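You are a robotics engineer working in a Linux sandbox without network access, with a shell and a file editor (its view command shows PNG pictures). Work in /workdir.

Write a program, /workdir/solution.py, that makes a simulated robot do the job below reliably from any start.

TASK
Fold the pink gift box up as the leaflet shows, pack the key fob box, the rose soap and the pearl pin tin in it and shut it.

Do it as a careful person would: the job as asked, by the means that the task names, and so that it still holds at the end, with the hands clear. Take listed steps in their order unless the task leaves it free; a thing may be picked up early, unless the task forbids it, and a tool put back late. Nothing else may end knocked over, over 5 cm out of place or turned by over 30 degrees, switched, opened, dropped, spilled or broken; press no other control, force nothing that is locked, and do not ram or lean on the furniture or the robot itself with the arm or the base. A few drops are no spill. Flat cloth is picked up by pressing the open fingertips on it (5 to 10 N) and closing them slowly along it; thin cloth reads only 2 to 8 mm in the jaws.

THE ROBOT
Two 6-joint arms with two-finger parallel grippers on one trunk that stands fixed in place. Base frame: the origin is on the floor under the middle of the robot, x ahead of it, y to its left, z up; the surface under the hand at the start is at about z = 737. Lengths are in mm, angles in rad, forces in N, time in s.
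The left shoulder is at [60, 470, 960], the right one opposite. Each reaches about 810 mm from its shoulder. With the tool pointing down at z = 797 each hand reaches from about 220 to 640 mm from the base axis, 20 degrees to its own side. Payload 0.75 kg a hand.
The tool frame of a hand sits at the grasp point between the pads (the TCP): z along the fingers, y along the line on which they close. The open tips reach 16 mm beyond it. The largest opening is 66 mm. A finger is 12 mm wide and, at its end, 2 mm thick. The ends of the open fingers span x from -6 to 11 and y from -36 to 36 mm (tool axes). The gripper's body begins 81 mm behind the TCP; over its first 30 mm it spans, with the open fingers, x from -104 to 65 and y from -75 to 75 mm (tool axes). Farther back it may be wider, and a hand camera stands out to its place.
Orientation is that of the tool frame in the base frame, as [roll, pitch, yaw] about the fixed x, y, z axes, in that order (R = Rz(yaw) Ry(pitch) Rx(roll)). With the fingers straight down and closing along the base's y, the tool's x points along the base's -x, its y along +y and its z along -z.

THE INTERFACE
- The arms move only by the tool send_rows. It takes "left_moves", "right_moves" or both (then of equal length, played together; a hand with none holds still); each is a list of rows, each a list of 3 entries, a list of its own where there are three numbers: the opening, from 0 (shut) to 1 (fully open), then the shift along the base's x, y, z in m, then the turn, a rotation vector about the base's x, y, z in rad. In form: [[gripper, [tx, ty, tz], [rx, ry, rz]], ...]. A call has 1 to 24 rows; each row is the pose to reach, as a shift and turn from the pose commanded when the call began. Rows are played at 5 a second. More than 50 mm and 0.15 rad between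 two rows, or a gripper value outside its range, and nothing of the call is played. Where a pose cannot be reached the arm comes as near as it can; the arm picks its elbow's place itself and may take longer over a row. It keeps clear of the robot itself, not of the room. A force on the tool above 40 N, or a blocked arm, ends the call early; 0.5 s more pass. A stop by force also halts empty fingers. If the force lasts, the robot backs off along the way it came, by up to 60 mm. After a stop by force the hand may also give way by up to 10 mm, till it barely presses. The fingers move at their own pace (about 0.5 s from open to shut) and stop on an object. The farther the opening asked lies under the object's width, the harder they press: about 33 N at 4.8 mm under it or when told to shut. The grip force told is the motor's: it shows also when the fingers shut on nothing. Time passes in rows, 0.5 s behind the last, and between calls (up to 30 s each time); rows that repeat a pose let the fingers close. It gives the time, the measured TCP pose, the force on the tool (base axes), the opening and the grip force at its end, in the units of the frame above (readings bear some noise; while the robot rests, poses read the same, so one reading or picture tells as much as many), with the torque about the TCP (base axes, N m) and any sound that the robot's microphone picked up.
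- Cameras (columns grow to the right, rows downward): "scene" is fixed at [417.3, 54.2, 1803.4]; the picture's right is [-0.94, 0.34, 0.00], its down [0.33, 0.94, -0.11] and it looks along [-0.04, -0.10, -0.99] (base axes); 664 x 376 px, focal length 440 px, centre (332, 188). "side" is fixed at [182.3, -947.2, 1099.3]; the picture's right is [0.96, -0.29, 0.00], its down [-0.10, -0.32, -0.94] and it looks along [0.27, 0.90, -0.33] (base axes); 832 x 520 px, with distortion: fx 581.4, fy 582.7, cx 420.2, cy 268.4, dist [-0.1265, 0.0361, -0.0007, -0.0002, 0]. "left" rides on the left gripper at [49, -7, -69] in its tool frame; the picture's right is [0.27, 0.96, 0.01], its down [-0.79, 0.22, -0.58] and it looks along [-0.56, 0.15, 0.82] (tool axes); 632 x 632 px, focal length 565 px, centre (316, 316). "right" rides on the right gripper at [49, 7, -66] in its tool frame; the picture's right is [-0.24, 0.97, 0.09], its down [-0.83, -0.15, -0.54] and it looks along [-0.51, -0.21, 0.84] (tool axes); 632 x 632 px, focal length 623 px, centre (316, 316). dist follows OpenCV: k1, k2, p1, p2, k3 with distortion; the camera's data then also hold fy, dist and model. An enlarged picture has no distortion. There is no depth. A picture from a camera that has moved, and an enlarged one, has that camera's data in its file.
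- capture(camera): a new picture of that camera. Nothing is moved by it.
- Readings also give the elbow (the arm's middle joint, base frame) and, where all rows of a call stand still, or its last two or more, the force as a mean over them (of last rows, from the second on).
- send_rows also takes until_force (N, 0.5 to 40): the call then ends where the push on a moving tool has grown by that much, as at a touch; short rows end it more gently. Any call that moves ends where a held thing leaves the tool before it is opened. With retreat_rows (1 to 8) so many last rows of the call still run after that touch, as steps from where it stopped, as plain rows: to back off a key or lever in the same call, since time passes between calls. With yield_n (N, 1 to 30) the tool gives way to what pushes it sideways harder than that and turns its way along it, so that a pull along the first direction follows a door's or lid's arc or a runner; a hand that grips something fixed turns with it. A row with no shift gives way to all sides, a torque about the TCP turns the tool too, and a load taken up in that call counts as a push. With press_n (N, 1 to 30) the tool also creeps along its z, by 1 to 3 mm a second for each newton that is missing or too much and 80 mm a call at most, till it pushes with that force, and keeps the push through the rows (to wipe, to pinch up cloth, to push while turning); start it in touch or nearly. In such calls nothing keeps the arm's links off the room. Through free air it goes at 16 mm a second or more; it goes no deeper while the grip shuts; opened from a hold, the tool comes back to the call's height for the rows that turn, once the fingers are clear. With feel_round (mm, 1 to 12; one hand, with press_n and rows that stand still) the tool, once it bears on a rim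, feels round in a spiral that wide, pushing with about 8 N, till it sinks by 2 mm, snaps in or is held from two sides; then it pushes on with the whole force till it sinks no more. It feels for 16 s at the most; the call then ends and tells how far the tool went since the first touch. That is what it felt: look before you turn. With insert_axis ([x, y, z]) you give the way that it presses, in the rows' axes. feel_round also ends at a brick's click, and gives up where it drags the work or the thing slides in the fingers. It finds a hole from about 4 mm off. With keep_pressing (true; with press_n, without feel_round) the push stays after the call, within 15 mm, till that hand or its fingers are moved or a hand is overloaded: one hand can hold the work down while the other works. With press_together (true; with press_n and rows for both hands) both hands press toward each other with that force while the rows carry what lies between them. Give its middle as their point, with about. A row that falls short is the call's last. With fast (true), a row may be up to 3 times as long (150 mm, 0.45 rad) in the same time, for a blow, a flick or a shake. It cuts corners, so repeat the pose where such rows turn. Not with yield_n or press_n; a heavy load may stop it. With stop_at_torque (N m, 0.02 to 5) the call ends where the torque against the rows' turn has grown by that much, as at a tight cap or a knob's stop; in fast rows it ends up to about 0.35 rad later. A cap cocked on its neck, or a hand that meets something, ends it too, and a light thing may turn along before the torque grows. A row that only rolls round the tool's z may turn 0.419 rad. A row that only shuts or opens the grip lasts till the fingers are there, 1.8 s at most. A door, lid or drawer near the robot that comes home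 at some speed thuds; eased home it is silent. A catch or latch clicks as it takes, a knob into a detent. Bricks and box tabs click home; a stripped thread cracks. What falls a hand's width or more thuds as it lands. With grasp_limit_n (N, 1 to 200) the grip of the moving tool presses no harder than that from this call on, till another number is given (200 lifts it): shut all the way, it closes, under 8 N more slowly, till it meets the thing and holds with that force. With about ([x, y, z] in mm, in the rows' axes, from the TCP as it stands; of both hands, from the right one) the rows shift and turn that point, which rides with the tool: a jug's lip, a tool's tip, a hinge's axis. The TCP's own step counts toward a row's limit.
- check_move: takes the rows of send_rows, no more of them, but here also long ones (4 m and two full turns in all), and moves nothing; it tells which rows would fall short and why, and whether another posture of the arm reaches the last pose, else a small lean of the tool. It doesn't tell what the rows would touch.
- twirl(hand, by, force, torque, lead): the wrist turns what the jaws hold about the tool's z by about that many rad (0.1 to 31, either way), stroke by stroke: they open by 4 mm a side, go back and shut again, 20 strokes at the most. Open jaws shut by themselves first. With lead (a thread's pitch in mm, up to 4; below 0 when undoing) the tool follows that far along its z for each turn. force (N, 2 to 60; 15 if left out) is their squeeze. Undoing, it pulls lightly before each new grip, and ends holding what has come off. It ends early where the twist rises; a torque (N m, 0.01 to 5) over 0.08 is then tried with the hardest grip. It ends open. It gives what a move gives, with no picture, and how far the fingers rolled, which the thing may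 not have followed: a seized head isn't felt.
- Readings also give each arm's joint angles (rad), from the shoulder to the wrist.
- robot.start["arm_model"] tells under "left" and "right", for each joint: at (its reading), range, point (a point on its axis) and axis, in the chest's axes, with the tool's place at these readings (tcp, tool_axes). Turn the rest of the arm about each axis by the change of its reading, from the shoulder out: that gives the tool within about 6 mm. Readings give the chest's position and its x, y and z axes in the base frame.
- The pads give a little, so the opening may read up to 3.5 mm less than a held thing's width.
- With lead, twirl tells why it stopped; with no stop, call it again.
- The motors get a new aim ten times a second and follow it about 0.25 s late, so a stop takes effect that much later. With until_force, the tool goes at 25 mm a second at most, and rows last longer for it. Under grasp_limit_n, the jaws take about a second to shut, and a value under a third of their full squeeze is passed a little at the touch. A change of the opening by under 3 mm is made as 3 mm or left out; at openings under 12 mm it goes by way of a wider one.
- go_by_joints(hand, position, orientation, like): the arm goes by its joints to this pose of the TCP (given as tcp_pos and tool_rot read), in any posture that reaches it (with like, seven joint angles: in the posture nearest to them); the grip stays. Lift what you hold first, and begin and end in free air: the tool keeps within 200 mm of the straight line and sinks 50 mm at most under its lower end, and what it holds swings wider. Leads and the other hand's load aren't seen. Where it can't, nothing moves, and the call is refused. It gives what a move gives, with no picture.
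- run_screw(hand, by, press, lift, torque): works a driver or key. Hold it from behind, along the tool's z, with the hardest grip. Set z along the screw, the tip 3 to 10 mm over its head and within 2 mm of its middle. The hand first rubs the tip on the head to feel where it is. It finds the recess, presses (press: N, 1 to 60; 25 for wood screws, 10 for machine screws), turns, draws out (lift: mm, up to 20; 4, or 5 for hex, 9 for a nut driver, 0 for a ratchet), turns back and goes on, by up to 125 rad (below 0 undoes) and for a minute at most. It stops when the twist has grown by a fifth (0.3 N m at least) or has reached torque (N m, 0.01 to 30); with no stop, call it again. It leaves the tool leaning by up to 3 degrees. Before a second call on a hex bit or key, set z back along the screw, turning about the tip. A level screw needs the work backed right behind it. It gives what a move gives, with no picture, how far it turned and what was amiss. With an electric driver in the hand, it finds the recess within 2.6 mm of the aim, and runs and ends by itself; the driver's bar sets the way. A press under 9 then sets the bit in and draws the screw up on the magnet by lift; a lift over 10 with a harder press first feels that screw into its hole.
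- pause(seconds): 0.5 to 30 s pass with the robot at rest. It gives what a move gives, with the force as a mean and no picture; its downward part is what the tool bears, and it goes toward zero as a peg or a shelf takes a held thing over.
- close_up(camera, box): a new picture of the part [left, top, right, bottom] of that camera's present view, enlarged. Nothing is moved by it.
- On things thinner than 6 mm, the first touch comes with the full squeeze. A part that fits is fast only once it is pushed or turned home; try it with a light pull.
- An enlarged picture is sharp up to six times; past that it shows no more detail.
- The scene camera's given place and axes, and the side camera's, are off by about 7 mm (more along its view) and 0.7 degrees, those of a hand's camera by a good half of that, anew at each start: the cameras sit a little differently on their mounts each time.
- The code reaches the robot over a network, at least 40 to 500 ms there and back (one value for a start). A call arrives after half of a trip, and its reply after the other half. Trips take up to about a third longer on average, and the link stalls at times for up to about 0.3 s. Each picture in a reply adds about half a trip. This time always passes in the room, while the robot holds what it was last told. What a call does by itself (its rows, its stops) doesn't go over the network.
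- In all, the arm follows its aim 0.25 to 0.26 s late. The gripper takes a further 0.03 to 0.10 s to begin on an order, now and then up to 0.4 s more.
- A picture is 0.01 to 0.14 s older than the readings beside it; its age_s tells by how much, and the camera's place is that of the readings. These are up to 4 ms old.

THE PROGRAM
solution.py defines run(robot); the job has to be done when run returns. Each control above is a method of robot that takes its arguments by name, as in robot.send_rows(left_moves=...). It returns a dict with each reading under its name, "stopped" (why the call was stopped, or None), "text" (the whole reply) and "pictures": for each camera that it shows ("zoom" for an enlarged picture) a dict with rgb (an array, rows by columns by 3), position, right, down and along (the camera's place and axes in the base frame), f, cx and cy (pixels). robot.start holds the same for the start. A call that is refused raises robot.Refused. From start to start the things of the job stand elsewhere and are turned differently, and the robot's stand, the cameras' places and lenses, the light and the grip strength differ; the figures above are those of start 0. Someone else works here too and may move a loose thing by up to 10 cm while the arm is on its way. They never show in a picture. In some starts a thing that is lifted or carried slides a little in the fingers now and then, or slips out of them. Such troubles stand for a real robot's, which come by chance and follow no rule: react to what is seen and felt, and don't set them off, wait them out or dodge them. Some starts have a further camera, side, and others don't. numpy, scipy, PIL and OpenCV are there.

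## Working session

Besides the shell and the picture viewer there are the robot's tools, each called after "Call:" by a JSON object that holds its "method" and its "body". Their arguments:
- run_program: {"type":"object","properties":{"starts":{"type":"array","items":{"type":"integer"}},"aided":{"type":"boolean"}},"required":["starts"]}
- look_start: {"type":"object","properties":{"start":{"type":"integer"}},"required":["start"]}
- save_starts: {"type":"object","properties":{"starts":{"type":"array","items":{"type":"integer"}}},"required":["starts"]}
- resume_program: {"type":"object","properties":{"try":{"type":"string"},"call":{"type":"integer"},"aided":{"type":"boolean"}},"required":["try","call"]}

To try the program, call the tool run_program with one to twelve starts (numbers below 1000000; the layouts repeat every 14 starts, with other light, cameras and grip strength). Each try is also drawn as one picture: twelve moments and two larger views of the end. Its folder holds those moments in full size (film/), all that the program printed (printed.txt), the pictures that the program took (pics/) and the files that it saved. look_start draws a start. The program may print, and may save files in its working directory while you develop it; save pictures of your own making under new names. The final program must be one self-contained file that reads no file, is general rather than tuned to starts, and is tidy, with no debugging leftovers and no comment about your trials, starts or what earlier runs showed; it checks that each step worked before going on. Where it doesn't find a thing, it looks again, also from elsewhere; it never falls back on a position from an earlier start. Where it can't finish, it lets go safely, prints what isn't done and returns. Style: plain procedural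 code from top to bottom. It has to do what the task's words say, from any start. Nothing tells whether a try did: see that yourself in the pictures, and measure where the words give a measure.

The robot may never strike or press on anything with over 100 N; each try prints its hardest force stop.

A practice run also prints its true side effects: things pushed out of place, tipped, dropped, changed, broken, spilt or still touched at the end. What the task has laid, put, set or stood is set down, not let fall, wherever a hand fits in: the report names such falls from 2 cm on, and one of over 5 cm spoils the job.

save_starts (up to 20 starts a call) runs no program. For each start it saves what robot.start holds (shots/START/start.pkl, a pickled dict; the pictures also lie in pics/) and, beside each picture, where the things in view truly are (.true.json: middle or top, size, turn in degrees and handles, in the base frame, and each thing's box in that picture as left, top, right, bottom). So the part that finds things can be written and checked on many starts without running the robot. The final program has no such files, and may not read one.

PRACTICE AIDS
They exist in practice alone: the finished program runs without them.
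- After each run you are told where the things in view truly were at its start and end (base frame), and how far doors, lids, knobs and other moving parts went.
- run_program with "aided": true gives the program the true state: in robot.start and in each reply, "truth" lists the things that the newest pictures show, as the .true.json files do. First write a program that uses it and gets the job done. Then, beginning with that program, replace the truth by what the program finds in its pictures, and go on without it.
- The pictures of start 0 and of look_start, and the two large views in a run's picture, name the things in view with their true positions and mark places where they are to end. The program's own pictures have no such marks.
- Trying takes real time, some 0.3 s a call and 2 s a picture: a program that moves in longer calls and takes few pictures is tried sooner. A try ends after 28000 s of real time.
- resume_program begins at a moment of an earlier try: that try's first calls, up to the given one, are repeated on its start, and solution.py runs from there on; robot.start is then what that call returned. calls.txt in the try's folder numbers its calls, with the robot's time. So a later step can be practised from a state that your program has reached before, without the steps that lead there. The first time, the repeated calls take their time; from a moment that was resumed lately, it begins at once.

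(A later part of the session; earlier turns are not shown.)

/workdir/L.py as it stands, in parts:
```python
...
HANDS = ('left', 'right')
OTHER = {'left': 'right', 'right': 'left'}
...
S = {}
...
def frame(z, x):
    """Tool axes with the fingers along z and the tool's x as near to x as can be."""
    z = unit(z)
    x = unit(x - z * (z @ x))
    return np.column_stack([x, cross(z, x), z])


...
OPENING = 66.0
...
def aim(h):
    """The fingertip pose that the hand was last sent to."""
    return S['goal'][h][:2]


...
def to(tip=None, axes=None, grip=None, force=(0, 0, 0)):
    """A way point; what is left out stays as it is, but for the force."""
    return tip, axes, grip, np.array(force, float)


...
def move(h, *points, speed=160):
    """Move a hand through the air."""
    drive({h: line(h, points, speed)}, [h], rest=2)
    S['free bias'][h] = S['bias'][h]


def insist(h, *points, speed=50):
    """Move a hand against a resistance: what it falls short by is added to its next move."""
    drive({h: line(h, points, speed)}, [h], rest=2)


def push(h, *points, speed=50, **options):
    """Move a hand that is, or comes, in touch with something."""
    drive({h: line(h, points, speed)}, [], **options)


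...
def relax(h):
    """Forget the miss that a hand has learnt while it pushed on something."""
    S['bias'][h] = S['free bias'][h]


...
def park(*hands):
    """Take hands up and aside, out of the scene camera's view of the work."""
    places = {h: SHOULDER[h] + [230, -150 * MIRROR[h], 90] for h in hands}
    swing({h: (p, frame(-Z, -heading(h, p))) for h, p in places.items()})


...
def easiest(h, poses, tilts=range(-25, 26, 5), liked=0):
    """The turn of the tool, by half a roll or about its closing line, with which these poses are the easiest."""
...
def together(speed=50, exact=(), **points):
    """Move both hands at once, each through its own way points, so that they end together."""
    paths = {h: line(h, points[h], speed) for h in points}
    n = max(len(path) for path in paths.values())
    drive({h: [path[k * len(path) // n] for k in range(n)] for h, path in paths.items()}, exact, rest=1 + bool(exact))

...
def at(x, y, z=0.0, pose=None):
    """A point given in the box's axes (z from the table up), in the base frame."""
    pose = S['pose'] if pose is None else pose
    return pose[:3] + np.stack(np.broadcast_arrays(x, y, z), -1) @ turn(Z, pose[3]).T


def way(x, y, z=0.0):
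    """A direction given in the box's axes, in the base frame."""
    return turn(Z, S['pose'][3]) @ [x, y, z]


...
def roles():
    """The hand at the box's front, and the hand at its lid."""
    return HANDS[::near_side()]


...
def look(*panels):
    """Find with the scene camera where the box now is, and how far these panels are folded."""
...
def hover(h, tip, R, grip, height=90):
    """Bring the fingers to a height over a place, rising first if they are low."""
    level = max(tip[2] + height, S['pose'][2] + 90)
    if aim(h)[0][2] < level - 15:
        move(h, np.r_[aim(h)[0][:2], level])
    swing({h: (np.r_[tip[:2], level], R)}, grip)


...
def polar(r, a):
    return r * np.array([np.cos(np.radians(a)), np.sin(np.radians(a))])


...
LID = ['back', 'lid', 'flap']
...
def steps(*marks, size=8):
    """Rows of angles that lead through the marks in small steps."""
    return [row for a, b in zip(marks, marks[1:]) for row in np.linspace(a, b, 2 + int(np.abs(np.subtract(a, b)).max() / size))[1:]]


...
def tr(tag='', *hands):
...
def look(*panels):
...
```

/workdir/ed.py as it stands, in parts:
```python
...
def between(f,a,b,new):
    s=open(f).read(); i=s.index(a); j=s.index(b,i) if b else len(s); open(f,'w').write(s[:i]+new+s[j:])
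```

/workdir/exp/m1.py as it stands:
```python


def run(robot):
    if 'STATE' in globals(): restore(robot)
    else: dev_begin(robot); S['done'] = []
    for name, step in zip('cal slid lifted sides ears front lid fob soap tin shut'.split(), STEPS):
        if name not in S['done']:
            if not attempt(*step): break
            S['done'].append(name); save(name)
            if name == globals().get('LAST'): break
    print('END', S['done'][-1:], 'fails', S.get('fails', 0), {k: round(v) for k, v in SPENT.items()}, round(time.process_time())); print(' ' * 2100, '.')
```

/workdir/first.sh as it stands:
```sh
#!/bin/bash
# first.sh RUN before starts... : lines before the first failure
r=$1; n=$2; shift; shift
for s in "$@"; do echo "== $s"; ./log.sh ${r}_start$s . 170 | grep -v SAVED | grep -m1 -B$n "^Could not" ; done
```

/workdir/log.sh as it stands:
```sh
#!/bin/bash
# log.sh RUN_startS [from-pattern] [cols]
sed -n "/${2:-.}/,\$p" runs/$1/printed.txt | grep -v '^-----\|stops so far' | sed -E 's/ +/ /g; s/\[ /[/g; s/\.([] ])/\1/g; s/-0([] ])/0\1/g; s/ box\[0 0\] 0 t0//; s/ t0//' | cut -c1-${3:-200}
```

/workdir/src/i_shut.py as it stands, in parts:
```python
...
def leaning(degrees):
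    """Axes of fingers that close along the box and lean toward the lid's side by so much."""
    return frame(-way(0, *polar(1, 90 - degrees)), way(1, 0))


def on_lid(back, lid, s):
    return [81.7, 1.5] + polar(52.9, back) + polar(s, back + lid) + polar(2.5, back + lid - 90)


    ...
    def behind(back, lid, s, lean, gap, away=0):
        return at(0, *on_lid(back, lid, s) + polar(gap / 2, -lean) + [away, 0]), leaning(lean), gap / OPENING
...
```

```bash
cd /workdir && cat src/f_fold.py src/z_dev.py
```

```text
# ---------------------------------------------------------------- folding

def width(h):
    return S['reply'][h + '_gripper_width']


def felt(h):
    return np.linalg.norm(S['reply'][h + '_contact_force'])


def friction(h, tip, R):
    """How much the joints' friction adds to the force that a hand reads when it presses down."""
    return np.abs(tip_joints(h, tip + Z, R) - tip_joints(h, tip, R)) @ (SLACK * STIFFNESS) * 1000


def easy_axes(h, places, across=None):
    """Axes, as upright as the reach allows, in which a hand gets to all these places."""
    out = heading(h, np.mean(places, axis=0))
    choices = []
    for lean in np.arange(0, 1.01, 0.1):
        for x in [-out] if across is None else [cross(across, Z), cross(Z, across)]:
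            R = frame(lean * out - Z, x)
            choices.append((max(strain(h, p, R) for p in places) + lean / 2, R))
    return min(choices, key=lambda c: c[0])[1]


def hover(h, tip, R, grip, height=90):
    """Bring the fingers to a height over a place, rising first if they are low."""
    level = max(tip[2] + height, S['pose'][2] + 90)
    if aim(h)[0][2] < level - 15:
        move(h, np.r_[aim(h)[0][:2], level])
    swing({h: (np.r_[tip[:2], level], R)}, grip)


def poses_to(goal):
    """The box's poses on the straight way to another one."""
    change = goal - S['pose']
    return [S['pose'] + t * change for t in np.linspace(0, 1, 3 + int(max(np.linalg.norm(change[:2]) / 6, abs(change[3]) / 2)))]


def draw_to(goal, *hands):
    """Slide the box to another pose with the hand that holds it, or with the hands that hold it down."""
    paths, ends = {}, {}
    for h in hands:
        tip, R, force = S['goal'][h]
        spot = in_box(np.r_[tip_now(h)[:2], tip[2]])
        paths[h] = [to(at(*spot, pose=pose), turn(Z, (pose[3] - S['pose'][3]) * (len(hands) == 1)) @ R, force=force) for pose in poses_to(goal)]
        ends[h] = paths[h][-1][0]
    together(80, **paths)
    for _ in range(2):
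        together(**{h: [to(aim(h)[0] + (ends[h] - tip_now(h)) * [1, 1, 0], force=S['goal'][h][2])] for h in hands})
    together(**{h: [to(np.r_[tip_now(h)[:2], ends[h][2]], force=S['goal'][h][2])] for h in hands})
    S['pose'] = goal


def slide_blank():
    """Press on the flat blank with both hands and draw it to where both reach all its parts."""
    look()
    goal = station(392, np.clip(S['pose'][1] * near_side(), -30, -10))
    for _ in range(5):
        if np.linalg.norm((goal - S['pose']) * [1, 0.6, 0, 2.5]) < 16:
            return
        clear_room(poses_to(goal) + [station(365, 0)])
        before = S['pose']
        spots = {h: at(0, y, CARD) for h, y in zip(roles(), (-160, 180 if at(0, 180)[1] * near_side() > -300 else 110))}
        for h, spot in spots.items():
            hover(h, spot, easy_axes(h, [spot, at(*in_box(spot), pose=goal)]), 0)
            move(h, spot + 14 * Z)
        look()
        if np.linalg.norm(S['pose'] - before) < 12:
            together(**{h: [spots[h], to(force=-7 * Z)] for h in HANDS})
            draw_to(goal, *HANDS)
        together(100, **{h: [to(), tip_now(h) + 10 * Z, tip_now(h) + 70 * Z] for h in HANDS})
        park(*HANDS)
        look()
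    raise RuntimeError('the flat box does not slide to where both hands reach it')


def rocking_axes(h, hinge, out, leans):
    """Axes of a hand that straddles a crease, tilted along it as little as the reach allows."""
    crease = cross(out, Z)
    choices = []
    for tilt in np.radians(np.arange(-30, 31, 5)):
        for x in (crease, -crease):
            R = frame(np.sin(tilt) * crease - np.cos(tilt) * Z, x)
            worst = max(strain(h, hinge + turn(crease, a) @ (25 * out), turn(crease, a) @ R) for a in leans)
            choices.append((2 * worst**2 + abs(tilt) + 0.3 * (x @ heading(h, hinge)), R))
    return min(choices, key=lambda c: c[0])[1]


def raise_flap(h, name, hinge, length):
    """Raise a flap with one hand, crease it past upright, and end holding it upright.

    One finger stands on the card inside the crease, the other squeezes the flap's cut edge, and the
    hand rocks on the first. Each rock leaves the flap resting higher, till the fingers shut on its faces."""
    out = way(*PANELS[name][1])
    R = rocking_axes(h, hinge, out, (-3, 20, 44))
    crease, press = cross(out, Z), min(18, 25 - friction(h, hinge, R))
    hinge = foot = hinge + (CARD + 5 * abs(R[2, 0])) * Z

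    def rocked(a, gap, force, grip=None, height=0):
        return to(foot + height * Z + turn(crease, a) @ out * gap / 2, turn(crease, a) @ R, grip, -force * Z)

    def drift(a):
        return out * ((tip_now(h) - foot) @ out - width(h) / 2 * np.cos(np.radians(a)))
    for stroke in range(9):
        resting = max(0, S['angle'][name])
        reach = length * np.cos(np.radians(resting))
        foot, force = hinge - min(61 - reach, 16) * out, press if resting < 15 else min(press, 13)
        if stroke == 0:
            hover(h, *rocked(-2, OPENING, 0)[:2], 1)
            move(h, rocked(-2, OPENING, 0, height=25))
        move(h, rocked(-2, OPENING, 0, height=9))
        if resting > 31:
            break
        push(h, rocked(-2, OPENING, 0), rocked(-2, OPENING, force))
        push(h, rocked(-2, OPENING - 4, force, (reach - 12) / OPENING), rest=5, grasp_limit_n=14)
        foot = foot + drift(0)
        inside, last = width(h) + 1 - reach, 0
        while last < 40 and width(h) > reach - 8 and inside > 1:
            last += 8.4
            push(h, *[rocked(a, width(h) - 4, force - a / 12) for a in np.linspace(last - 7, last, 4)], grasp_limit_n=14 + last / 100)
            force -= max(0, felt(h) - 28)
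            if width(h) > reach - 8:
                S['angle'][name] = max(resting, 0.55 * (last + resting) - 3)
        if width(h) < reach - 8 and (resting > 20 and last or S['reply'][h + '_grasp_force'] > 3):
            S['angle'][name] = 32
        tr('rocked %d' % last + G(h), h)  # DEV
        foot = foot + drift(last)
        hinge = foot + max(inside - 2, -4) * out
        push(h, rocked(last, width(h), 5), rocked(last, OPENING, 5, 1), *[rocked(a, OPENING, 5) for a in np.arange(last, -2, -5)],
             rocked(-2, OPENING, 0, height=9))
    else:
        raise RuntimeError('the flap slips from the fingers')
    push(h, rocked(-2, OPENING, 0), *[rocked(-2, gap + 6, 6, gap / OPENING) for gap in np.linspace(60, 0, 10)], rest=3, grasp_limit_n=25)
    tr('pinch' + G(h), h)  # DEV
    require(width(h) < 12, 'the flap does not come up')
    foot = foot + drift(0)
    push(h, *[rocked(a, CARD, 1) for a in range(0, 40, 3)], grasp_limit_n=200)
    push(h, *[rocked(a, CARD, 0) for a in np.linspace(39, -5, 8)])


def let_go(h, opening=0.7, rise=75):
    push(h, to(grip=opening), to(), to(), aim(h)[0] + rise * Z, speed=120, grasp_limit_n=200)


def easy_across(h, place, across, lean=20):
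    """Axes of fingers that close along a level line, and lean about it, if they can, by so many degrees."""
    along = cross(across, Z)
    along = along * np.sign(along @ heading(h, place))
    choices = []
    for tilt in np.radians(np.arange(0, 41, 5)):
        for x, dislike in ((along, 0), (-along, 0.2)):
            R = frame(np.sin(tilt) * along - np.cos(tilt) * Z, x)
            choices.append((2 * strain(h, place, R)**2 + abs(tilt - np.radians(lean)) + dislike, R))
    return min(choices, key=lambda c: c[0])[1]


def hold_down(h, place, across, force, opening, lean=20):
    """Press on a place with both fingertips of a hand."""
    R = easy_across(h, place, across, lean)
    tip = place + 5 * abs(R[2, 0]) * Z
    hover(h, tip, R, opening)
    move(h, tip + 12 * Z)
    push(h, tip, to(force=-force * Z))


def hold_box(h, y, force, goal, lean=20):
    """Hold the box down at y on its middle line, and draw it to the goal if it lies elsewhere."""
    before = S['pose']
    hold_down(h, at(0, y, CARD), way(1, 0), force, 1, lean)
    look()
    require(np.linalg.norm(S['pose'] - before) < 20, 'the box has been moved')
    for slack in (10, 18):
        if np.linalg.norm((S['pose'] - goal) * [1, 0.7, 0, 2]) > slack:
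            draw_to(goal, h)
            look()


def fold_ear(h, ear, angle):
    """Pinch an ear from above and twist it round its crease into the box."""
    (_, sx, sy), first = ear, S['angle'][ear]
    hinge, spin = at(86.5 * sx, 78.3 * sy, 35), sx * sy
    choices = []
    for lean in np.arange(0, 0.4, 0.05):
        for flip in (1, -1):
            tilt = turn(cross(heading(h, hinge), Z), np.degrees(lean))
            R = frame(-Z, way(0, sy * flip))
            path = [(hinge + turn(Z, spin * a) @ way(0, 36 * sy), tilt @ turn(Z, spin * a) @ R) for a in np.linspace(max(first, 15), angle, 22)]
            choices.append((2 * max(strain(h, *p) for p in path[::3])**2 + 2 * lean + max(np.abs(np.diff([tip_joints(h, *p)[5] for p in path]))), path))
    path = min(choices, key=lambda c: c[0])[1]
    tip = hinge + turn(Z, spin * first) @ way(0, 36 * sy)
    hover(h, tip, path[0][1], 0.8, height=60)
    move(h, tip)
    push(h, path[0][0], to(grip=0), rest=3, grasp_limit_n=200)
    S['angle'][ear] = 85
    push(h, *[to(*p) for p in path[1:]], speed=100)
    tr('twisted' + G(h), h)  # DEV
    push(h, *[to(*p) for p in path[:10:-1]], speed=100)
    let_go(h, 0.5, 60)


def polar(r, a):
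    return r * np.array([np.cos(np.radians(a)), np.sin(np.radians(a))])


def press_over(h, sx, angle):
    """Push a standing side right over and press it down, so that it springs back only to upright."""
    hinge, out = at(86.5 * sx, 25, CARD / 2), way(sx, 0)
    now = min(S['angle']['side', sx], 85)

    def finger(a, r, behind=2.5):
        return hinge + (polar(r, a) + polar(behind, a - 90)) @ [out, Z]

    def reached():
        return np.degrees(np.arctan2((tip_now(h) - hinge)[2], (tip_now(h) - hinge) @ out))
    start = hinge + (polar(53, now)[0] + 25) * out + polar(36, now)[1] * Z
    hover(h, start, easy_across(h, hinge, out, 15), 0, height=55)
    move(h, start)
    push(h, *[finger(a, 41) for a in np.linspace(now, 105, 3)])
    for a in [115, 125, 135, *range(141, 178, 4)]:
        if reached() < angle and felt(h) < 25:
            insist(h, finger(a, 47))
    for force in range(3, 19, 3):
        if reached() < angle and felt(h) < 34:
            push(h, to(force=-force * unit(Z + 0.3 * out)), rest=3)
    tr('pressed %.0f' % reached(), h)  # DEV
    relax(h)
    push(h, *[finger(a, 44) for a in (145, 130, 110, 90, 75)], finger(75, 44) + 40 * Z, speed=100)


SIDES = [('side', 1), ('side', -1)]
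EARS = [('ear', sx, sy) for sy in (-1, 1) for sx in (1, -1)]


def under(angle, *panels):
    """Those of these panels that are folded by less than this angle."""
    return [name for name in panels if S['angle'][name] < angle]


def lift_sides():
    """Crease the sides that still lie flat."""
    front, rear = roles()
    look(*SIDES)
    for sx, x, y in ((near_side(), 392, 30), (-near_side(), 365, 45)):
        if under(45, ('side', sx)):
            hold_box(front, -115, 9, station(x, -20))
            raise_flap(rear, ('side', sx), at(86.5 * sx, y), 53)
            S['angle']['side', sx] = 62
            let_go(rear)
            let_go(front, 1)
            park(*HANDS)
            look(*SIDES)
    require(not under(45, *SIDES), 'a side does not stay up')


def square_sides():
    """Press the sides that lean outward further over."""
    front, rear = roles()
    look(*SIDES, *EARS)
    for least, angle in ((87, 149.5), (86, 154.5)):
        if under(least, *SIDES):
            hold_box(front, -115, 14, station(370, -20))
            for _, sx in under(least, *SIDES):
                S['angle'].update({('ear', sx, 1): -25, ('ear', sx, -1): -25})
                press_over(rear, sx, angle)
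                S['angle']['side', sx] = 90
            let_go(front, 1)
            park(*HANDS)
            look(*SIDES, *EARS)
    require(not under(82, *SIDES), 'a side does not stand upright')


def fold_ears():
    """Twist the ears that do not yet stand across the tray."""
    look(*SIDES, *EARS)
    for angle in (162, 172):
        for h, sy, y in zip(roles(), (-1, 1), (118, -120)):
            if ears := under(78, ('ear', 1, sy), ('ear', -1, sy)):
                hold_box(OTHER[h], y, 9, station(365, -5), 25)
                for ear in ears:
                    fold_ear(h, ear, angle)
                let_go(OTHER[h], 1)
                park(*HANDS)
                look(*SIDES, *EARS)
    require(not under(74, *EARS), 'an ear does not stay in')


def roll_front(h):
    """Raise the front wall by its creased inner wall, roll that over the ears, and end pinching both walls."""
    out = way(0, -1)
    crease = cross(out, Z)

    def on_wall(wall, r):
        return [-81.6, 1.5] + polar(r, 180 - wall)

    def between(outer, inner=None):
        gap = polar(46, 52) if inner is None else np.subtract(inner, outer)
        return to(at(0, *outer + gap / 2), turn(crease, -np.degrees(np.arctan2(gap[1], gap[0]))) @ R, np.linalg.norm(gap) / OPENING)
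    if S['angle']['front'] < 14:
        raise_flap(h, 'inner', at(0, -141.2), 51.3)
        push(h, *[to(at(0, *on_wall(a, 57) + [0, 4]), turn(crease, 5 + a / 5) @ aim(h)[1]) for a in range(0, 65, 8)], rest=4)
        tr('lifted', h)  # DEV
        S['angle'].update(front=21, top=15, inner=50)
        push(h, to(grip=0.6), to(), at(0, -125, 115), speed=120)
        park(h)
        look('front', 'inner')
    R = rocking_axes(h, at(0, -81.6, 30), out, (-52, -25, 5))
    hover(h, *between((-205, 90))[:3], height=0)
    move(h, between((-198, 22)))
    push(h, *[between(on_wall(wall, 42) - polar(2, 90 - wall)) for wall in (25, 37, 50, 65, 78, 89)])
    for outer, inner in (((-89, 42), (-51, 70)), ((-95, 48), (-50, 61)), ((-95, 46), (-50, 53)), ((-93, 40), (-52, 45)),
                         ((-91, 36), (-53, 41)), ((-90, 33), (-55, 37)), ((-89, 30), (-57, 33)), ((-88, 27), (-60, 29)),
                         ((-86, 22), (-66, 23))):
        insist(h, between(outer, inner))
        require(effort(h)[2] > -24, 'the inner wall does not go down between the sides')
    tr('rolled' + G(h) + str(effort(h)), h)  # DEV
    relax(h)
    push(h, between((-78.4, 20), (-78.3, 20)), rest=4)
    push(h, to(force=-6 * Z), rest=4)
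    S['angle'].update(front=90, top=81, inner=99)
    tr('pinched' + G(h), h)  # DEV
    require(4 < width(h) < 13, 'the fingers do not hold the double wall')


def click_tabs(front, rear):
    """Press on the fold of the pinched front wall till its tabs click into their slots."""
    near = near_side()
    top = at(70 * near, in_box(tip_now(front))[1] + 2.5, 59)
    swing({rear: (top + way(10 * near, 60, 40), frame(way(-0.35 * near, -0.5, -1), way(0.3 * near, -1)))}, 0)
    move(rear, top + 20 * Z)
    move(rear, top + 6 * Z)
    push(front, to(grip=0, force=-3 * Z), rest=4, grasp_limit_n=7)
    insist(rear, top - 3 * Z)
    for _ in range(20):
        if S['clicks'] or felt(rear) > 35 or tip_now(rear)[2] < top[2] - 10:
            break
        insist(rear, np.r_[top[:2], tip_now(rear)[2] - (6 if felt(rear) < 26 else 3.5)])
        if not S['clicks'] and felt(rear) > 18:
            push(rear, to(), rest=10)
        tr('   press' + G(front), rear, front)  # DEV
    tr('click %d' % S['clicks'] + G(front), rear)  # DEV
    relax(rear)
    push(rear, top + way(10 * near, 40, 50))
    push(front, to(grip=0, force=-8 * Z), rest=3, grasp_limit_n=200)
    park(rear)
    require(S['clicks'], 'the tabs do not click')


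def lock_front():
    """Make the double front wall. The front hand goes on holding it."""
    front, rear = roles()
    if not S['clicks']:
        if S['angle']['front'] > 60:
            S['angle'].update(front=48, top=33, inner=74)
        look('front', 'inner')
        hold_box(rear, 110, 10, station(365, -8), 30)
        roll_front(front)
        let_go(rear, 1)
        click_tabs(front, rear)
# ---------------------------------------------------------------- DEV helpers
import time, pickle, base64, zlib, re
np.set_printoptions(suppress=True, precision=1, linewidth=170)
T = {}
SPENT = {}
SHORT = {'left side': 'Ls', 'right side': 'Rs', 'left front ear': 'Lfe', 'right front ear': 'Rfe', 'left back ear': 'Lbe', 'right back ear': 'Rbe',
         'front wall': 'fw', 'wall top': 'top', 'inner wall': 'in', 'back wall': 'bw', 'lid': 'lid', 'left lid wing': 'Lw', 'right lid wing': 'Rw', 'lid flap': 'flap'}


class Spy:
    def __init__(self, robot, n=0):
        self.r = robot; self.n = n; self.start = robot.start; self.Refused = robot.Refused; self.eat(robot.start)
    def eat(self, r):
        if r.get('truth') is not None:
            T['fresh'] = set()
            for x in r['truth']:
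                k = x['name'].replace('pink gift box ', ''); T[k] = x; T['fresh'].add(k)
        for l in r.get('text', '').split('\n'):
            if l and not re.match(r'(time|left_|right_|chest|left joints|right joints|stops so far)', l) and 'pictures' in r and not r['pictures']: print('   [%d] %s' % (self.n, l[:200]))
    def __getattr__(self, k):
        def f(**kw):
            self.n += 1
            t = time.time(); r = getattr(self.r, k)(**kw); self.eat(r); SPENT[k] = SPENT.get(k, 0) + time.time() - t
            return r
        return f


def true_pose():
    b = T['pink gift box']
    t0, e0 = S['t0'], S['e0']
    sp = turn(Z, e0[3] - t0[3])
    return np.r_[(e0[:3] + sp @ (np.array(b['centre']) - t0[:3]))[:2], e0[2], b['yaw'] + e0[3] - t0[3]]


def local(p):
    return (p - S['pose'][:3]) @ turn(Z, S['pose'][3])


def tr(tag='', *hands):
    s = ''
    if 'pink gift box' in T:
        told = T.setdefault('told', {})
        news = [k for k in SHORT if k in T and abs(T[k]['now'] - told.get(k, 0)) >= 2]
        s = ' '.join('%s=%.0f' % (SHORT[k], T[k]['now']) for k in news); told.update({k: T[k]['now'] for k in news})
        if 't0' in S:
            p = true_pose(); s += ' box%s %.0f t%s' % (local(p[:3])[:2].round(0), (p[3] - S['pose'][3] + 180) % 360 - 180, T['pink gift box']['tilt'])
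    for h in hands:
        s += ' | %s %s e%s F%s' % (h[0], local(tip_now(h)), local(tip_now(h)) - local(aim(h)[0]), (np.array(S['reply'][h + '_contact_force']) @ turn(Z, S['pose'][3])).round(0))
    print('[%d]' % S['robot'].n, tag, s)


def save(name):
    d = {k: v for k, v in S.items() if k not in ('robot', 'reply')}
    d['T'] = T; d['n'] = S['robot'].n
    d['reply'] = {k: v for k, v in S['reply'].items() if k != 'pictures'}
    open(name + '.state', 'w').write(base64.b64encode(zlib.compress(pickle.dumps(d))).decode())
    print('SAVED', name, 'call', d['n'])


def restore(robot):
    d = pickle.loads(zlib.decompress(base64.b64decode(STATE)))
    T.update(d.pop('T')); S.update(d); S['robot'] = Spy(robot, d['n'])
    S.setdefault('free bias', dict(S['bias']))
    S.setdefault('goal', {h: tip_pose(h, S['aim'][h]) + (np.zeros(3),) for h in HANDS})


def dev_begin(robot):
    robot = Spy(robot)
    begin(robot)
    w = view_of(robot.start, 'scene'); w['rgb'] = np.zeros(w['rgb'].shape, np.uint8); S['whole'] = w
    if 'side' in robot.start['pictures']:
        w = view_of(robot.start, 'side'); w['rgb'] = None; w['hidden'] = None; S['sidecam'] = w
    return robot


def mark_truth():
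    if 'pink gift box' in T:
        b = T['pink gift box']
        S['t0'], S['e0'] = np.r_[b['centre'], b['yaw']], S['pose'].copy()
        print('pose', S['pose'], 'true', S['t0'], b['foot_top_z'])


def side(p=None, r=130):
    p = at(0, 0, 40) if p is None else p
    v = S['sidecam']; uv = project(v, p); w = r * v['f'] / np.linalg.norm(p - v['place'])
    S['robot'].close_up(camera='side', box=[int(max(0, uv[0] - w * 1.6)), int(max(0, uv[1] - w)), int(min(832, uv[0] + w * 1.6)), int(min(520, uv[1] + w))])


def top(p=None, r=130):
    p = at(0, 0, 40) if p is None else p
    scene_view([p + r * d for d in (X, -X, Y, -Y)])


def load(path):
    d = pickle.loads(zlib.decompress(base64.b64decode(open(path).read())))
    T.update(d.pop('T')); S.update(d)


def qs(h, p, R):
    print('   q', h, np.degrees(tip_joints(h, p, R)).round(0), 'strain %.2f' % strain(h, p, R))


def G(h):
    return ' %.1f/%.0f' % (S['reply'][h + '_gripper_width'], S['reply'][h + '_grasp_force'])


def prologue(robot):
    robot = dev_begin(robot)
    S['scene'] = np.zeros(6)
    park(*HANDS)
    S['pose'], view = find_blank(737)
    calibrate(S['pose'], view)
    x, f, n = S.pop('debug'); print(n, np.abs(f).max())
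    mark_truth(); save('cal')



def peek(h, p, r=20):
    v = hand_view(h); uv = project(v, p); w = max(52, r * v['f'] / np.linalg.norm(p - v['place']))
    uv = np.clip(uv, w, 631 - w)
    S['robot'].close_up(camera=h, box=[int(uv[0] - w), int(uv[1] - w), int(uv[0] + w), int(uv[1] + w)])



def gift_note(g, before=None):
    if g is None:
        print('   gift none'); return
    s = '   %s score %.2f at %s fit %s' % (g['name'], g['score'], g['place'][:2].round(), g['fit'][1:3].round())
    if before is not None: s += ' moved %s %.0f' % ((g['place'] - before['place'])[:2], (g['yaw'] - before['yaw'] + 90) % 180 - 90)
    print(s)


KEYS = {'right side': ('side', 1), 'left side': ('side', -1), 'right front ear': ('ear', 1, -1), 'left front ear': ('ear', -1, -1), 'right back ear': ('ear', 1, 1), 'left back ear': ('ear', -1, 1), 'front wall': 'front', 'wall top': 'top', 'inner wall': 'inner', 'back wall': 'back', 'lid': 'lid', 'lid flap': 'flap', 'right lid wing': ('wing', 1), 'left lid wing': ('wing', -1)}
plain_look = look


def look(*panels):
    before = S['pose']
    try:
        plain_look(*panels)
    finally:
        s = '[%d] LOOK %s moved %s' % (S['robot'].n, np.delete(S['pose'], 2).round(), np.delete(S['pose'] - before, 2).round())
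        if 't0' in S:
            e = S['pose'] - true_pose(); e[3] = (e[3] + 180) % 360 - 180; s += ' err %s' % np.delete(e, 2).round()
        for k, v in KEYS.items():
            if v in panels: s += ' %s %.0f' % (SHORT[k], S['angle'][v]) + ('(%s%.0f)' % ('' if k in T['fresh'] else '~', T[k]['now']) if k in T else '')
        print(re.sub(r'\.(?=[ \]])', '', s))


def failure(e):
    import traceback
    tr('FAILED', *HANDS); print([(f.name, f.lineno) for f in traceback.extract_tb(e.__traceback__)][1:]); S['fails'] = S.get('fails', 0) + 1
    if 'pose' in S:
        top(r=250)
        if 'sidecam' in S: side(r=200)
```

```bash
cd /workdir && ./first.sh 073 4 2 13 10 | cut -c1-220; echo; ./log.sh 073_start10 "SAVED front" 200 | grep -v "score\|^$" | head -90
```

```text
== 2
[300] press 8.5/18 top=67 in=113 box[-3 0] -1 t1 | r [68.6 -77.1 60.5] e[-1.4 -1.7 5.8] F[2 13 35] | l [0.4 -79.2 20.2] e[0.4 -0.8 0.2] F[3 -4 4]
[300] click 0 8.5/18 box[-3 0] -1 t1 | r [68.6 -77.1 60.5] e[-1.4 -1.7 5.8] F[2 13 35]
[304] FAILED box[-4 0] 0 | l [0.7 -77.8 19.9] e[0.7 0.5 -0.1] F[-1 2 13] | r [56.7 614.4 317.9] e[-3.8 -3 3.1] F[-5 2 2]
[('lock_front', 1102), ('click_tabs', 1089), ('require', 20)]
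Could not lock the front wall: the tabs do not click
== 13
[333] press 8.6/9 box[-12 5] 2 t1 | r [68.9 -76.7 58.3] e[-1.1 -1.7 3.4] F[4 2 38] | l [-5.7 -72.9 25 ] e[-5.7 5.4 5 ] F[3 -5 -1]
[333] click 0 8.6/9 box[-12 5] 2 t1 | r [68.9 -76.7 58.3] e[-1.1 -1.7 3.4] F[4 2 38]
[337] FAILED box[-9 7] 2 | l [-3.3 -71.1 25.4] e[-3.3 7.2 5.4] F[-3 5 12] | r [73.4 609.3 319.7] e[-4.1 -7.4 6.3] F[-5 3 2]
[('lock_front', 1102), ('click_tabs', 1089), ('require', 20)]
Could not lock the front wall: the tabs do not click
== 10
[324] up lid=36 flap=-8 box[1 -2] 1 | r [3 47.7 217.4] e[3 -2 -12.4] F[-6 -8 3]
[328] LOOK [354 37 182] moved [-2 1 0] err [0 1 0] bw 32(28) lid 11(14)
[328] FAILED bw=28 lid=14 flap=0 box[0 1] 0 | l [1.3 -78.5 19.9] e[7.1 -0.5 -0.1] F[0 -1 14] | r [71.5 640.8 312.1] e[-11.4 -13.7 2.1] F[-2 2 0]
[('crease_lid', 1214), ('require', 20)]
Could not crease the back wall, the wings and the flap: the lid does not stay up

SAVED front call 305
[306] LOOK [385 -12 175] moved [2 -1 1] err [0 0 0] bw 1(-0) lid -1(0)
[313] LOOK [355 35 181] moved [-5 -5 1] err [1 0 0]
[320] pinch 1.7/33 bw=-2 lid=10 box[1 -2] 1 t2 | r [-2 266.3 133.3] e[-2 2.2 -0.8] F[-1 0 2]
[324] up lid=36 flap=-8 box[1 -2] 1 | r [3 47.7 217.4] e[3 -2 -12.4] F[-6 -8 3]
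[328] LOOK [354 37 182] moved [-2 1 0] err [0 1 0] bw 32(28) lid 11(14)
[328] FAILED bw=28 lid=14 flap=0 box[0 1] 0 | l [1.3 -78.5 19.9] e[7.1 -0.5 -0.1] F[0 -1 14] | r [71.5 640.8 312.1] e[-11.4 -13.7 2.1] F[-2 2 0]
[('crease_lid', 1214), ('require', 20)]
Could not crease the back wall, the wings and the flap: the lid does not stay up
[337] LOOK [354 37 182] moved [0 1 0] err [1 1 0] bw 31(~28) lid 11(~14)
[347] LOOK [362 42 180] moved [2 2 0] err [1 0 0]
[354] pinch 0.0/23 box[-1 0] 2 | r [-1 264.9 134 ] e[-1 0.8 -0.1] F[-1 -1 2]
[358] up lid=31 box[-1 0] 2 | r [-5.3 50.4 234.6] e[-5.3 0.8 4.8] F[-2 -2 3]
[362] LOOK [364 42 181] moved [2 0 1] err [2 0 0] bw 32(28) lid 11(14)
[362] FAILED lid=14 box[2 0] 0 | l [0.6 -78.2 19 ] e[-1.3 -1.4 -1 ] F[2 -2 17] | r [90.1 671.9 317.5] e[3.9 11.1 7.5] F[-2 1 -3]
[('crease_lid', 1214), ('require', 20)]
Could not crease the back wall, the wings and the flap: the lid does not stay up
[371] LOOK [364 42 181] moved [0 0 0] err [1 0 0] bw 32(~28) lid 11(~14)
[381] LOOK [360 41 180] moved [0 1 0] err [1 1 0]
[388] pinch 0.0/26 top=77 in=104 box[2 -1] 1 | r [0.6 263.4 134.4] e[0.6 -0.7 0.4] F[0 0 3]
[392] up lid=30 box[2 -1] 1 | r [-1.8 49.5 232 ] e[-1.8 -0.1 2.3] F[-1 1 1]
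[396] LOOK [359 43 181] moved [-1 2 1] err [1 1 -1] bw 31(30) lid 14(14)
[403] LOOK [354 -18 180] moved [2 0 0] err [1 1 0]
[410] twisted 6.8/33 bw=30 lid=10 Rw=152 flap=-17 box[2 0] -2 | r [56.5 211.8 116.4] e[7.4 -2.1 0.6] F[3 1 0]
[417] LOOK [353 -16 180] moved [-1 2 0] err [0 2 0] bw 37(34) lid 7(10) Rw 88(~87)
[425] twisted 7.4/33 bw=34 lid=-1 Lw=151 Rw=87 box[-1 2] 1 t1 | r [-55.5 218.1 117.1] e[-6.4 4.7 -0.7] F[-3 -2 1]
[431] LOOK [353 -17 180] moved [1 -1 0] err [1 1 -1] bw 35(34) lid 5(6) Lw 88(~87)
[434] pinch 1.7/33 lid=8 Lw=87 flap=-1 box[1 1] 1 | r [-0.9 258.9 140.8] e[-0.9 0 0 ] F[-2 1 2]
[436] flap 1.7/33 lid=13 flap=92 box[1 1] 1 | r [-0.1 237.3 134.4] e[-0.1 -0.6 1.7] F[4 5 2]
[440] LOOK [354 -17 180] moved [0 0 0] err [1 1 0] bw 31(34) lid 14(9) flap 46(~49)
[447] LOOK [355 13 180] moved [-1 1 0] err [1 0 0]
SAVED lid call 449
[450] LOOK [355 14 180] moved [0 1 0] err [0 0 0]
 packed? key fob box 0.86
 carry key fob box left [502 231] [388 12] tilt -10 strain 0.25
[465] held 46.0/12 lid=8 flap=49 | l [-150.8 -213.4 5.1] e[-0.8 -0.1 0.2] F[-1 1 2]
[468] down 46.0/12 box[0 1] 0 | l [-31.7 1.3 9.7] e[1.3 -0.7 2.8] F[4 -6 11]
[472] LOOK [355 13 180] moved [0 -1 0] err [1 0 0]
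 packed? key fob box 0.00
SAVED fob call 473
[474] LOOK [355 13 180] moved [0 0 0] err [1 0 0]
 packed? rose soap 0.86
 carry rose soap left [289 309] [318 37] tilt 0 strain 0.31
[483] held 48.1/12 box[1 0] 0 | l [65.8 -297.5 3.2] e[1.6 -1.3 -0.8] F[-1 1 7]
[486] down 48.1/13 box[1 0] 0 | l [37.6 -23.3 8.3] e[0.6 0.7 2.3] F[-1 0 13]
[490] LOOK [355 13 180] moved [0 0 0] err [1 -1 0]
 packed? rose soap 0.00
SAVED soap call 491
[492] LOOK [355 14 180] moved [0 0 0] err [1 -1 0]
 packed? pearl pin tin 0.89
 carry pearl pin tin left [393 308] [323 -26] tilt -10 strain 0.21
[502] held 50.0/13 box[1 -1] 0 | l [-36.9 -290.5 4.2] e[2.9 -0.8 -0.7] F[2 -1 2]
[506] down 50.0/13 box[1 -1] 0 | l [32.7 41.6 9.8] e[0.7 1.6 3 ] F[-2 4 7]
[511] LOOK [355 14 180] moved [0 0 0] err [1 -1 0]
 packed? pearl pin tin -0.21
SAVED tin call 512
[513] LOOK [355 15 180] moved [0 1 0] err [1 1 0] bw 30(~33) lid 14(~8) flap 45(49)
[517] behind lid=1 flap=100 box[-27 -32] -1 | r [-25.1 244.9 30.6] e[-25.1 45.3 -5.7] F[4 28 5]
[518] half top=75 bw=4 lid=5 box[7 -6] -6 | r [33.9 79.1 75.4] e[33.9 -33.2 7.2] F[3 3 2]
[519] over box[7 -6] -6 | r [43 29.4 68.9] e[43 -33.9 8.1] F[4 4 2] | l [-2.1 -89.4 28.6] e[-2.1 -4.4 -3.4] F[4 -3 1]
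[520] above box[11 -15] -7 | r [43 29.3 68.9] e[43 -34 8.1] F[3 3 2] | l [0 -84.1 137.6] e[0 -0.3 0.7] F[4 -3 1]
[523] folded box[11 -15] -7 | r [43 29.3 68.9] e[43 -34 8.1] F[3 4 2] | l [0.5 -70.9 88.3] e[0.5 -0.1 -1.9] F[5 -4 2]
[524] folded box[11 -15] -7 | r [9 55.6 62.5] e[9 -7.7 1.8] F[-1 -1 0] | l [-0.5 -67.3 88 ] e[-0.5 -1 -0.3] F[4 -5 0]
[525] folded box[11 -15] -7 | r [2.8 62.2 60.4] e[2.8 -1.1 -0.4] F[2 2 1] | l [0.2 -63 88.4] e[0.2 1.3 0.6] F[5 -5 2]
[526] folded box[11 -15] -7 | r [1.7 62.8 60.3] e[1.7 -0.5 -0.5] F[1 2 2] | l [0.2 -63 88.3] e[0.2 1.3 0.5] F[2 -3 0]
[527] tucked box[11 -15] -7 | r [-2.5 61.6 57 ] e[-2.5 1 0 ] F[5 5 2] | l [0.6 -69.8 62.8] e[0.6 0.2 0.7] F[-1 1 2]
[528] released box[11 -15] -7 | r [45.3 27.1 62.8] e[45.3 -33.5 5.8] F[3 4 1] | l [1.2 -51.5 108.9] e[1.2 0.5 -1.1] F[4 -6 0]
[533] pressed box[11 -15] -7 | r [45.3 27.1 62.8] e[45.3 -33.5 5.8] F[4 4 2] | l [-1.1 -55.9 55.3] e[-1.1 -0.9 -0.7] F[-1 1 2]
[537] LOOK [343 22 174] moved [-12 7 -6] err [-1 -8 1] bw 3(~6) lid 151(~5)
SAVED shut call 537
END ['shut'] fails 2 {'send_rows': 1058, 'capture': 13, 'close_up': 37, 'pause': 2} 42
 .
```

```bash
cd /workdir && python3 - <<'E'
from ed import *
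between('src/i_shut.py', "    def behind(", "    stop = at(", '''    def behind(back, lid, s, lean=42, gap=60):
        return at(0, *on_lid(back, lid, s) + polar(gap / 2, -lean)), leaning(lean), gap / OPENING
    rise = max(0, 90 - back - lid)
    marks = ((back - 4, lid, 125, 42, 60), (back + 0.6 * rise, lid + 0.4 * rise, 120, 42, 60), (82, lid + 12, 33, 42, 60),
             (89, 45, 42, 42, 60), (90, 65, 45, 35, 52))
    poses = [behind(back - 4, lid, 215)] + [behind(*row) for row in steps(*marks, size=12)] + [behind(90, 68, 45, 33, 51), behind(90, 76, 45, 26, 49)]
    poses.insert(1, behind(*marks[0]))
    change = easiest(rear, [p[:2] for p in poses])
    path = [to(p, R @ change, grip) for p, R, grip in poses]
''')
E
cat ed.py; sed -n 15,45p src/i_shut.py
```

```text
def sub(f,a,b,cnt=1):
    s=open(f).read(); assert a in s,(f,a); open(f,'w').write(s.replace(a,b,cnt))
def between(f,a,b,new):
    s=open(f).read(); i=s.index(a); j=s.index(b,i) if b else len(s); open(f,'w').write(s[:i]+new+s[j:])

def shut_lid():
    """One hand swings the lid over the tray, the other folds its flap in behind the front wall."""
    front, rear = roles()
    look(*LID)
    back, lid, flap = [S['angle'][name] for name in LID]

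    def behind(back, lid, s, lean=42, gap=60):
        return at(0, *on_lid(back, lid, s) + polar(gap / 2, -lean)), leaning(lean), gap / OPENING
    rise = max(0, 90 - back - lid)
    marks = ((back - 4, lid, 125, 42, 60), (back + 0.6 * rise, lid + 0.4 * rise, 120, 42, 60), (82, lid + 12, 33, 42, 60),
             (89, 45, 42, 42, 60), (90, 65, 45, 35, 52))
    poses = [behind(back - 4, lid, 215)] + [behind(*row) for row in steps(*marks, size=12)] + [behind(90, 68, 45, 33, 51), behind(90, 76, 45, 26, 49)]
    poses.insert(1, behind(*marks[0]))
    change = easiest(rear, [p[:2] for p in poses])
    path = [to(p, R @ change, grip) for p, R, grip in poses]
    stop = at(0, -85, 32)
    change = easiest(front, [(stop, leaning(-45)), (at(0, -85, 120), leaning(-28)), (at(0, -55, 56), leaning(-10))])
    hover(front, at(0, -100, 32), leaning(-45) @ change, 0, height=60)
    move(front, at(0, -100, 32), stop)
    hover(rear, path[0][0] + way(0, 45), *path[0][1:3], height=160)
    move(rear, path[0][0] + way(0, 45, 80), path[0])
    tr('behind', rear)  # DEV
    push(rear, *path[1:7], speed=80)
    tr('half', rear)  # DEV
    push(rear, *path[7:-2], speed=60)
    tr('over', rear, front)  # DEV
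    above = at(0, *on_flap(25, flap))
    move(front, at(0, -130, 45), to(at(0, -135, 130), leaning(-28) @ change), above + 25 * Z)
    tr('above', rear, front)  # DEV
    move(front, above + 12 * Z)
```

```bash
cd /workdir && cat > src/i_shut.py <<'E'

# ---------------------------------------------------------------- shutting

def leaning(degrees):
    """Axes of fingers that close along the box and lean toward the lid's side by so much."""
    return frame(-way(0, *polar(1, 90 - degrees)), way(1, 0))


def on_lid(back, lid, s):
    return [81.7, 1.5] + polar(52.9, back) + polar(s, back + lid) + polar(2.5, back + lid - 90)


def on_flap(gape, flap, r=28):
    return [81.7, 54.4] + polar(152.6, 180 - gape) + polar(r, 180 - gape + flap) + polar(2.5, 90 - gape + flap)


def behind_lid(back, lid, s, lean=42, gap=60):
    """Pose and grip of a hand whose upper finger lies on the lid's outside, s from its crease."""
    return at(0, *on_lid(back, lid, s) + polar(gap / 2, -lean)), leaning(lean), gap / OPENING


def swing_lid(h):
    """Push the lid up by its free end, then near its crease, so that the back wall stands before the lid bends.

    Gives the hand's last way point, and those that bring the lid further down."""
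    back, lid = S['angle']['back'], S['angle']['lid']
    rise = max(0, 90 - back - lid)
    marks = ((back, lid, 135, 42, 60), (back + 0.6 * rise, lid + 0.4 * rise, 120, 42, 60), (82, min(lid + 12, 42), 33, 42, 60),
             (89, 45, 42, 42, 60), (90, 65, 45, 35, 52))
    poses = [behind_lid(*row) for row in [marks[0], *steps(*marks, size=12), (90, 68, 45, 33, 51), (90, 76, 45, 26, 49)]]
    change = easiest(h, [p[:2] for p in poses[::2]])
    path = [to(p, R @ change, grip) for p, R, grip in poses]
    start = path[0][0] + way(0, 55, -12)
    hover(h, start, *path[0][1:3], height=80)
    move(h, start, path[0][0] + way(0, 8, -12))
    tr('behind', h)  # DEV
    push(h, *path[1:5], speed=100)
    tr('raised', h)  # DEV
    push(h, *path[5:-6], speed=100)
    tr('half', h)  # DEV
    push(h, *path[-6:-2], speed=60)
    tr('over', h, OTHER[h])  # DEV
    return path[-3:]


def shut_lid():
    """One hand swings the lid over the tray, the other folds its flap in behind the front wall."""
    front, rear = roles()
    look(*LID)
    flap = S['angle']['flap']
    stop = at(0, -85, 32)
    change = easiest(front, [(stop, leaning(-45)), (at(0, -85, 120), leaning(-28)), (at(0, -55, 56), leaning(-10))])
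    hover(front, at(0, -100, 32), leaning(-45) @ change, 0, height=60)
    move(front, at(0, -100, 32), stop)
    path = swing_lid(rear)
    above = at(0, *on_flap(25, flap))
    move(front, at(0, -130, 45), to(at(0, -135, 130), leaning(-28) @ change), above + 25 * Z)
    tr('above', rear, front)  # DEV
    move(front, above + 12 * Z)
    push(front, *[at(0, *on_flap(*row)) for row in steps((27, flap), (25, flap + 8), (24, 80))], speed=40)
    for angle in (92, 102, 106, 106):
        together(40, HANDS, **{front: [at(0, *on_flap(23.5, angle))], rear: [path[-3]]})
        tr('folded', rear, front)  # DEV
    together(25, **{front: [at(0, *on_flap(*row)) for row in ((19, 106), (13.5, 102))], rear: path[-2:]})
    tr('tucked', rear, front)  # DEV
    relax(front)
    relax(rear)
    together(60, **{front: [at(0, -90, 70), to(at(0, -85, 115), leaning(-15) @ change), at(0, -52, 110)], rear: [to()]})
    tr('released', rear, front)  # DEV
    for z in (75, 62, 57, 56, 56):
        insist(front, at(0, -55, z), speed=40)
    relax(front)
    tr('pressed', rear, front)  # DEV
    together(100, **{front: [at(0, -70, 130)], rear: [aim(rear)[0] + way(0, 30, 70)]})
    S['angle'].update(back=90, lid=90, flap=90)
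    park(*HANDS)
    S['robot'].pause(seconds=3)
    look('back', 'lid')


E
sed -i "s/' ' \* 2100/' ' * 3000/" exp/m1.py; ./mk.sh exp/m1.py runs/073_start10/tin.state; cat mk.sh; ls runs/072_start5/*.state
```

```text
#!/bin/bash
# usage: mk.sh exp/file.py [state file]
cat src/[a-y]_*.py src/z_dev.py > L.py
cp L.py solution.py
if [ -n "$2" ]; then echo "STATE = '$(cat $2)'" >> solution.py; fi
cat $1 >> solution.py
python3 -m py_compile solution.py
runs/072_start5/cal.state
runs/072_start5/ears.state
runs/072_start5/fob.state
runs/072_start5/front.state
runs/072_start5/lid.state
runs/072_start5/lifted.state
runs/072_start5/shut.state
runs/072_start5/sides.state
runs/072_start5/slid.state
runs/072_start5/soap.state
runs/072_start5/tin.state
```

Call:
{"method": "resume_program", "body": {"try": "073_start10", "call": 512, "aided": true}}

```text
start 10: the program ran to its end; ended at 1036 s after 36 calls; force stops 0; side effects: none; picture: runs/074_start10/film.png
truly, at the start (base frame, mm): pink gift box middle [401.0, -68.0, 739.0], turned 150.0 degrees; key fob box middle [507.0, 230.0, 747.0], turned -21.0 degrees; pink gift box inside top [400.0, -70.0, 740.0], turned 150.0 degrees; rose soap middle [295.0, 312.0, 747.0], turned 125.0 degrees; pearl pin tin middle [400.0, 308.0, 746.0], turned 67.0 degrees; pink gift box back wall middle [347.0, -162.0, 739.0], turned to -0.0 degrees (shut 90.0, open 0.0); pink gift box right side middle [303.0, -12.0, 739.0], turned to -0.0 degrees (shut 90.0, open 0.0); pink gift box right back ear middle [250.0, -105.0, 739.0], turned to 0.0 degrees (shut 90.0, open 0.0); pink gift box front wall middle [455.0, 26.0, 739.0], turned to -0.0 degrees (shut 90.0, open 0.0); pink gift box left side middle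 [499.0, -125.0, 739.0], turned to -0.0 degrees (shut 90.0, open 0.0); pink gift box right front ear middle [357.0, 81.0, 739.0], turned to -0.0 degrees (shut 90.0, open 0.0); pink gift box left back ear middle [446.0, -218.0, 739.0], turned to 0.0 degrees (shut 90.0, open 0.0); pink gift box lid middle [296.0, -252.0, 739.0], turned to 0.0 degrees (shut 90.0, open 0.0); pink gift box wall top middle [470.0, 51.0, 739.0], turned to -0.0 degrees (shut 90.0, open 0.0); pink gift box right lid wing middle [206.0, -204.0, 739.0], turned to 0.0 degrees (shut 90.0, open 0.0); pink gift box inner wall middle [485.0, 77.0, 739.0], turned to -0.0 degrees (shut 90.0, open 0.0)
truly, at the end (base frame, mm): pink gift box middle [359.0, 17.0, 739.0], turned 180.0 degrees; key fob box middle [392.0, 18.0, 750.0], turned -90.0 degrees; pink gift box inside top [359.0, 15.0, 740.0], turned 180.0 degrees; rose soap middle [324.0, 41.0, 750.0], turned 180.0 degrees; pearl pin tin middle [328.0, -23.0, 749.0], turned 77.0 degrees; grey plug middle [221.0, -563.0, 743.0], turned -6.0 degrees; pink gift box lid flap middle [357.0, -225.0, 890.0], turned to 49.1 degrees (shut 90.0, open 0.0)
truly, parts that move: pink gift box back wall turns from 90 (shut) to 0 (open) degrees: -0 at the start, -2 to 34.4 on the way, 32.8 at the end; pink gift box right side turns from 90 (shut) to 0 (open) degrees: -0 at the start, -0 to 154.2 on the way, 88.7 at the end; pink gift box right back ear turns from 90 (shut) to 0 (open) degrees: 0 at the start, -47.3 to 154 on the way, 83.6 at the end; pink gift box front wall turns from 90 (shut) to 0 (open) degrees: -0 at the start, -3.9 to 90.6 on the way, 89.7 at the end; pink gift box left side turns from 90 (shut) to 0 (open) degrees: -0 at the start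, -0 to 154.5 on the way, 88.7 at the end; pink gift box right front ear turns from 90 (shut) to 0 (open) degrees: -0 at the start, -47 to 158.5 on the way, 89.6 at the end; pink gift box left back ear turns from 90 (shut) to 0 (open) degrees: 0 at the start, -46.6 to 155.1 on the way, 83.6 at the end; pink gift box lid turns from 90 (shut) to 0 (open) degrees: 0 at the start, -2.3 to 36.4 on the way, 8.2 at the end
                                                                                                                                                                                                                                                                                                                                                                                                                                                                                                                                                                                                                                                                                                                                                                                                                                                                                                                                                                                                                                                                                                                                                                                                                                                                                                                                                                                                                                                                                                                                                                                                                                                                                                                                                                                                                                                                                                                                                                                                                                                            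                                                                                                                                                                                                                                                                                                                                                                                                                                                                                                                                      .
```

```bash
cd /workdir && ./log.sh 074_start10 "" 220 | head -30
```

```text
[515] LOOK [355 15 180] moved [0 1 0] err [1 1 -1] bw 30(~33) lid 14(~8) flap 44(49)
[515] FAILED box[1 1] 1 | l [67.5 -608.9 312.1] e[0.6 -3.8 2.1] F[0 0 -2] | r [64.1 631.5 310 ] e[0.7 -3.4 0 ] F[-4 3 2]
[('shut_lid', 1581), ('look', 1811), ('look', 741)]
Could not shut the lid: the box does not look as it should
[524] LOOK [355 15 180] moved [0 0 0] err [1 1 0] bw 29(~33) lid 15(~8) flap 44(49)
[524] FAILED box[1 1] 0 | l [65.7 -605.5 313.5] e[-0.7 -0.5 3.5] F[0 -2 3] | r [61.4 637.9 311.8] e[-2.4 3 1.8] F[3 -1 -3]
[('shut_lid', 1581), ('look', 1811), ('look', 741)]
Could not shut the lid: the box does not look as it should
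[533] LOOK [355 15 180] moved [0 0 0] err [1 1 0] bw 29(~33) lid 15(~8) flap 43(49)
[533] FAILED box[1 1] 0 | l [66.6 -605 310.9] e[-0.1 0 1 ] F[-4 -3 1] | r [65.1 633.6 315 ] e[1.5 -1.4 5 ] F[-4 2 1]
[('shut_lid', 1581), ('look', 1811), ('look', 741)]
Could not shut the lid: the box does not look as it should
[542] LOOK [355 15 180] moved [0 0 0] err [1 1 -1] bw 29(~33) lid 16(~8) flap 42(49)
[542] FAILED box[1 1] 1 | l [66 -606.6 310.1] e[-1.5 -1.6 0.1] F[3 3 -3] | r [61.2 636.1 309 ] e[-1.8 1.1 -1 ] F[3 -2 -3]
[('shut_lid', 1581), ('look', 1811), ('look', 741)]
Could not shut the lid: the box does not look as it should
END ['tin'] fails 6 {'close_up': 13, 'send_rows': 14} 9
 .
```

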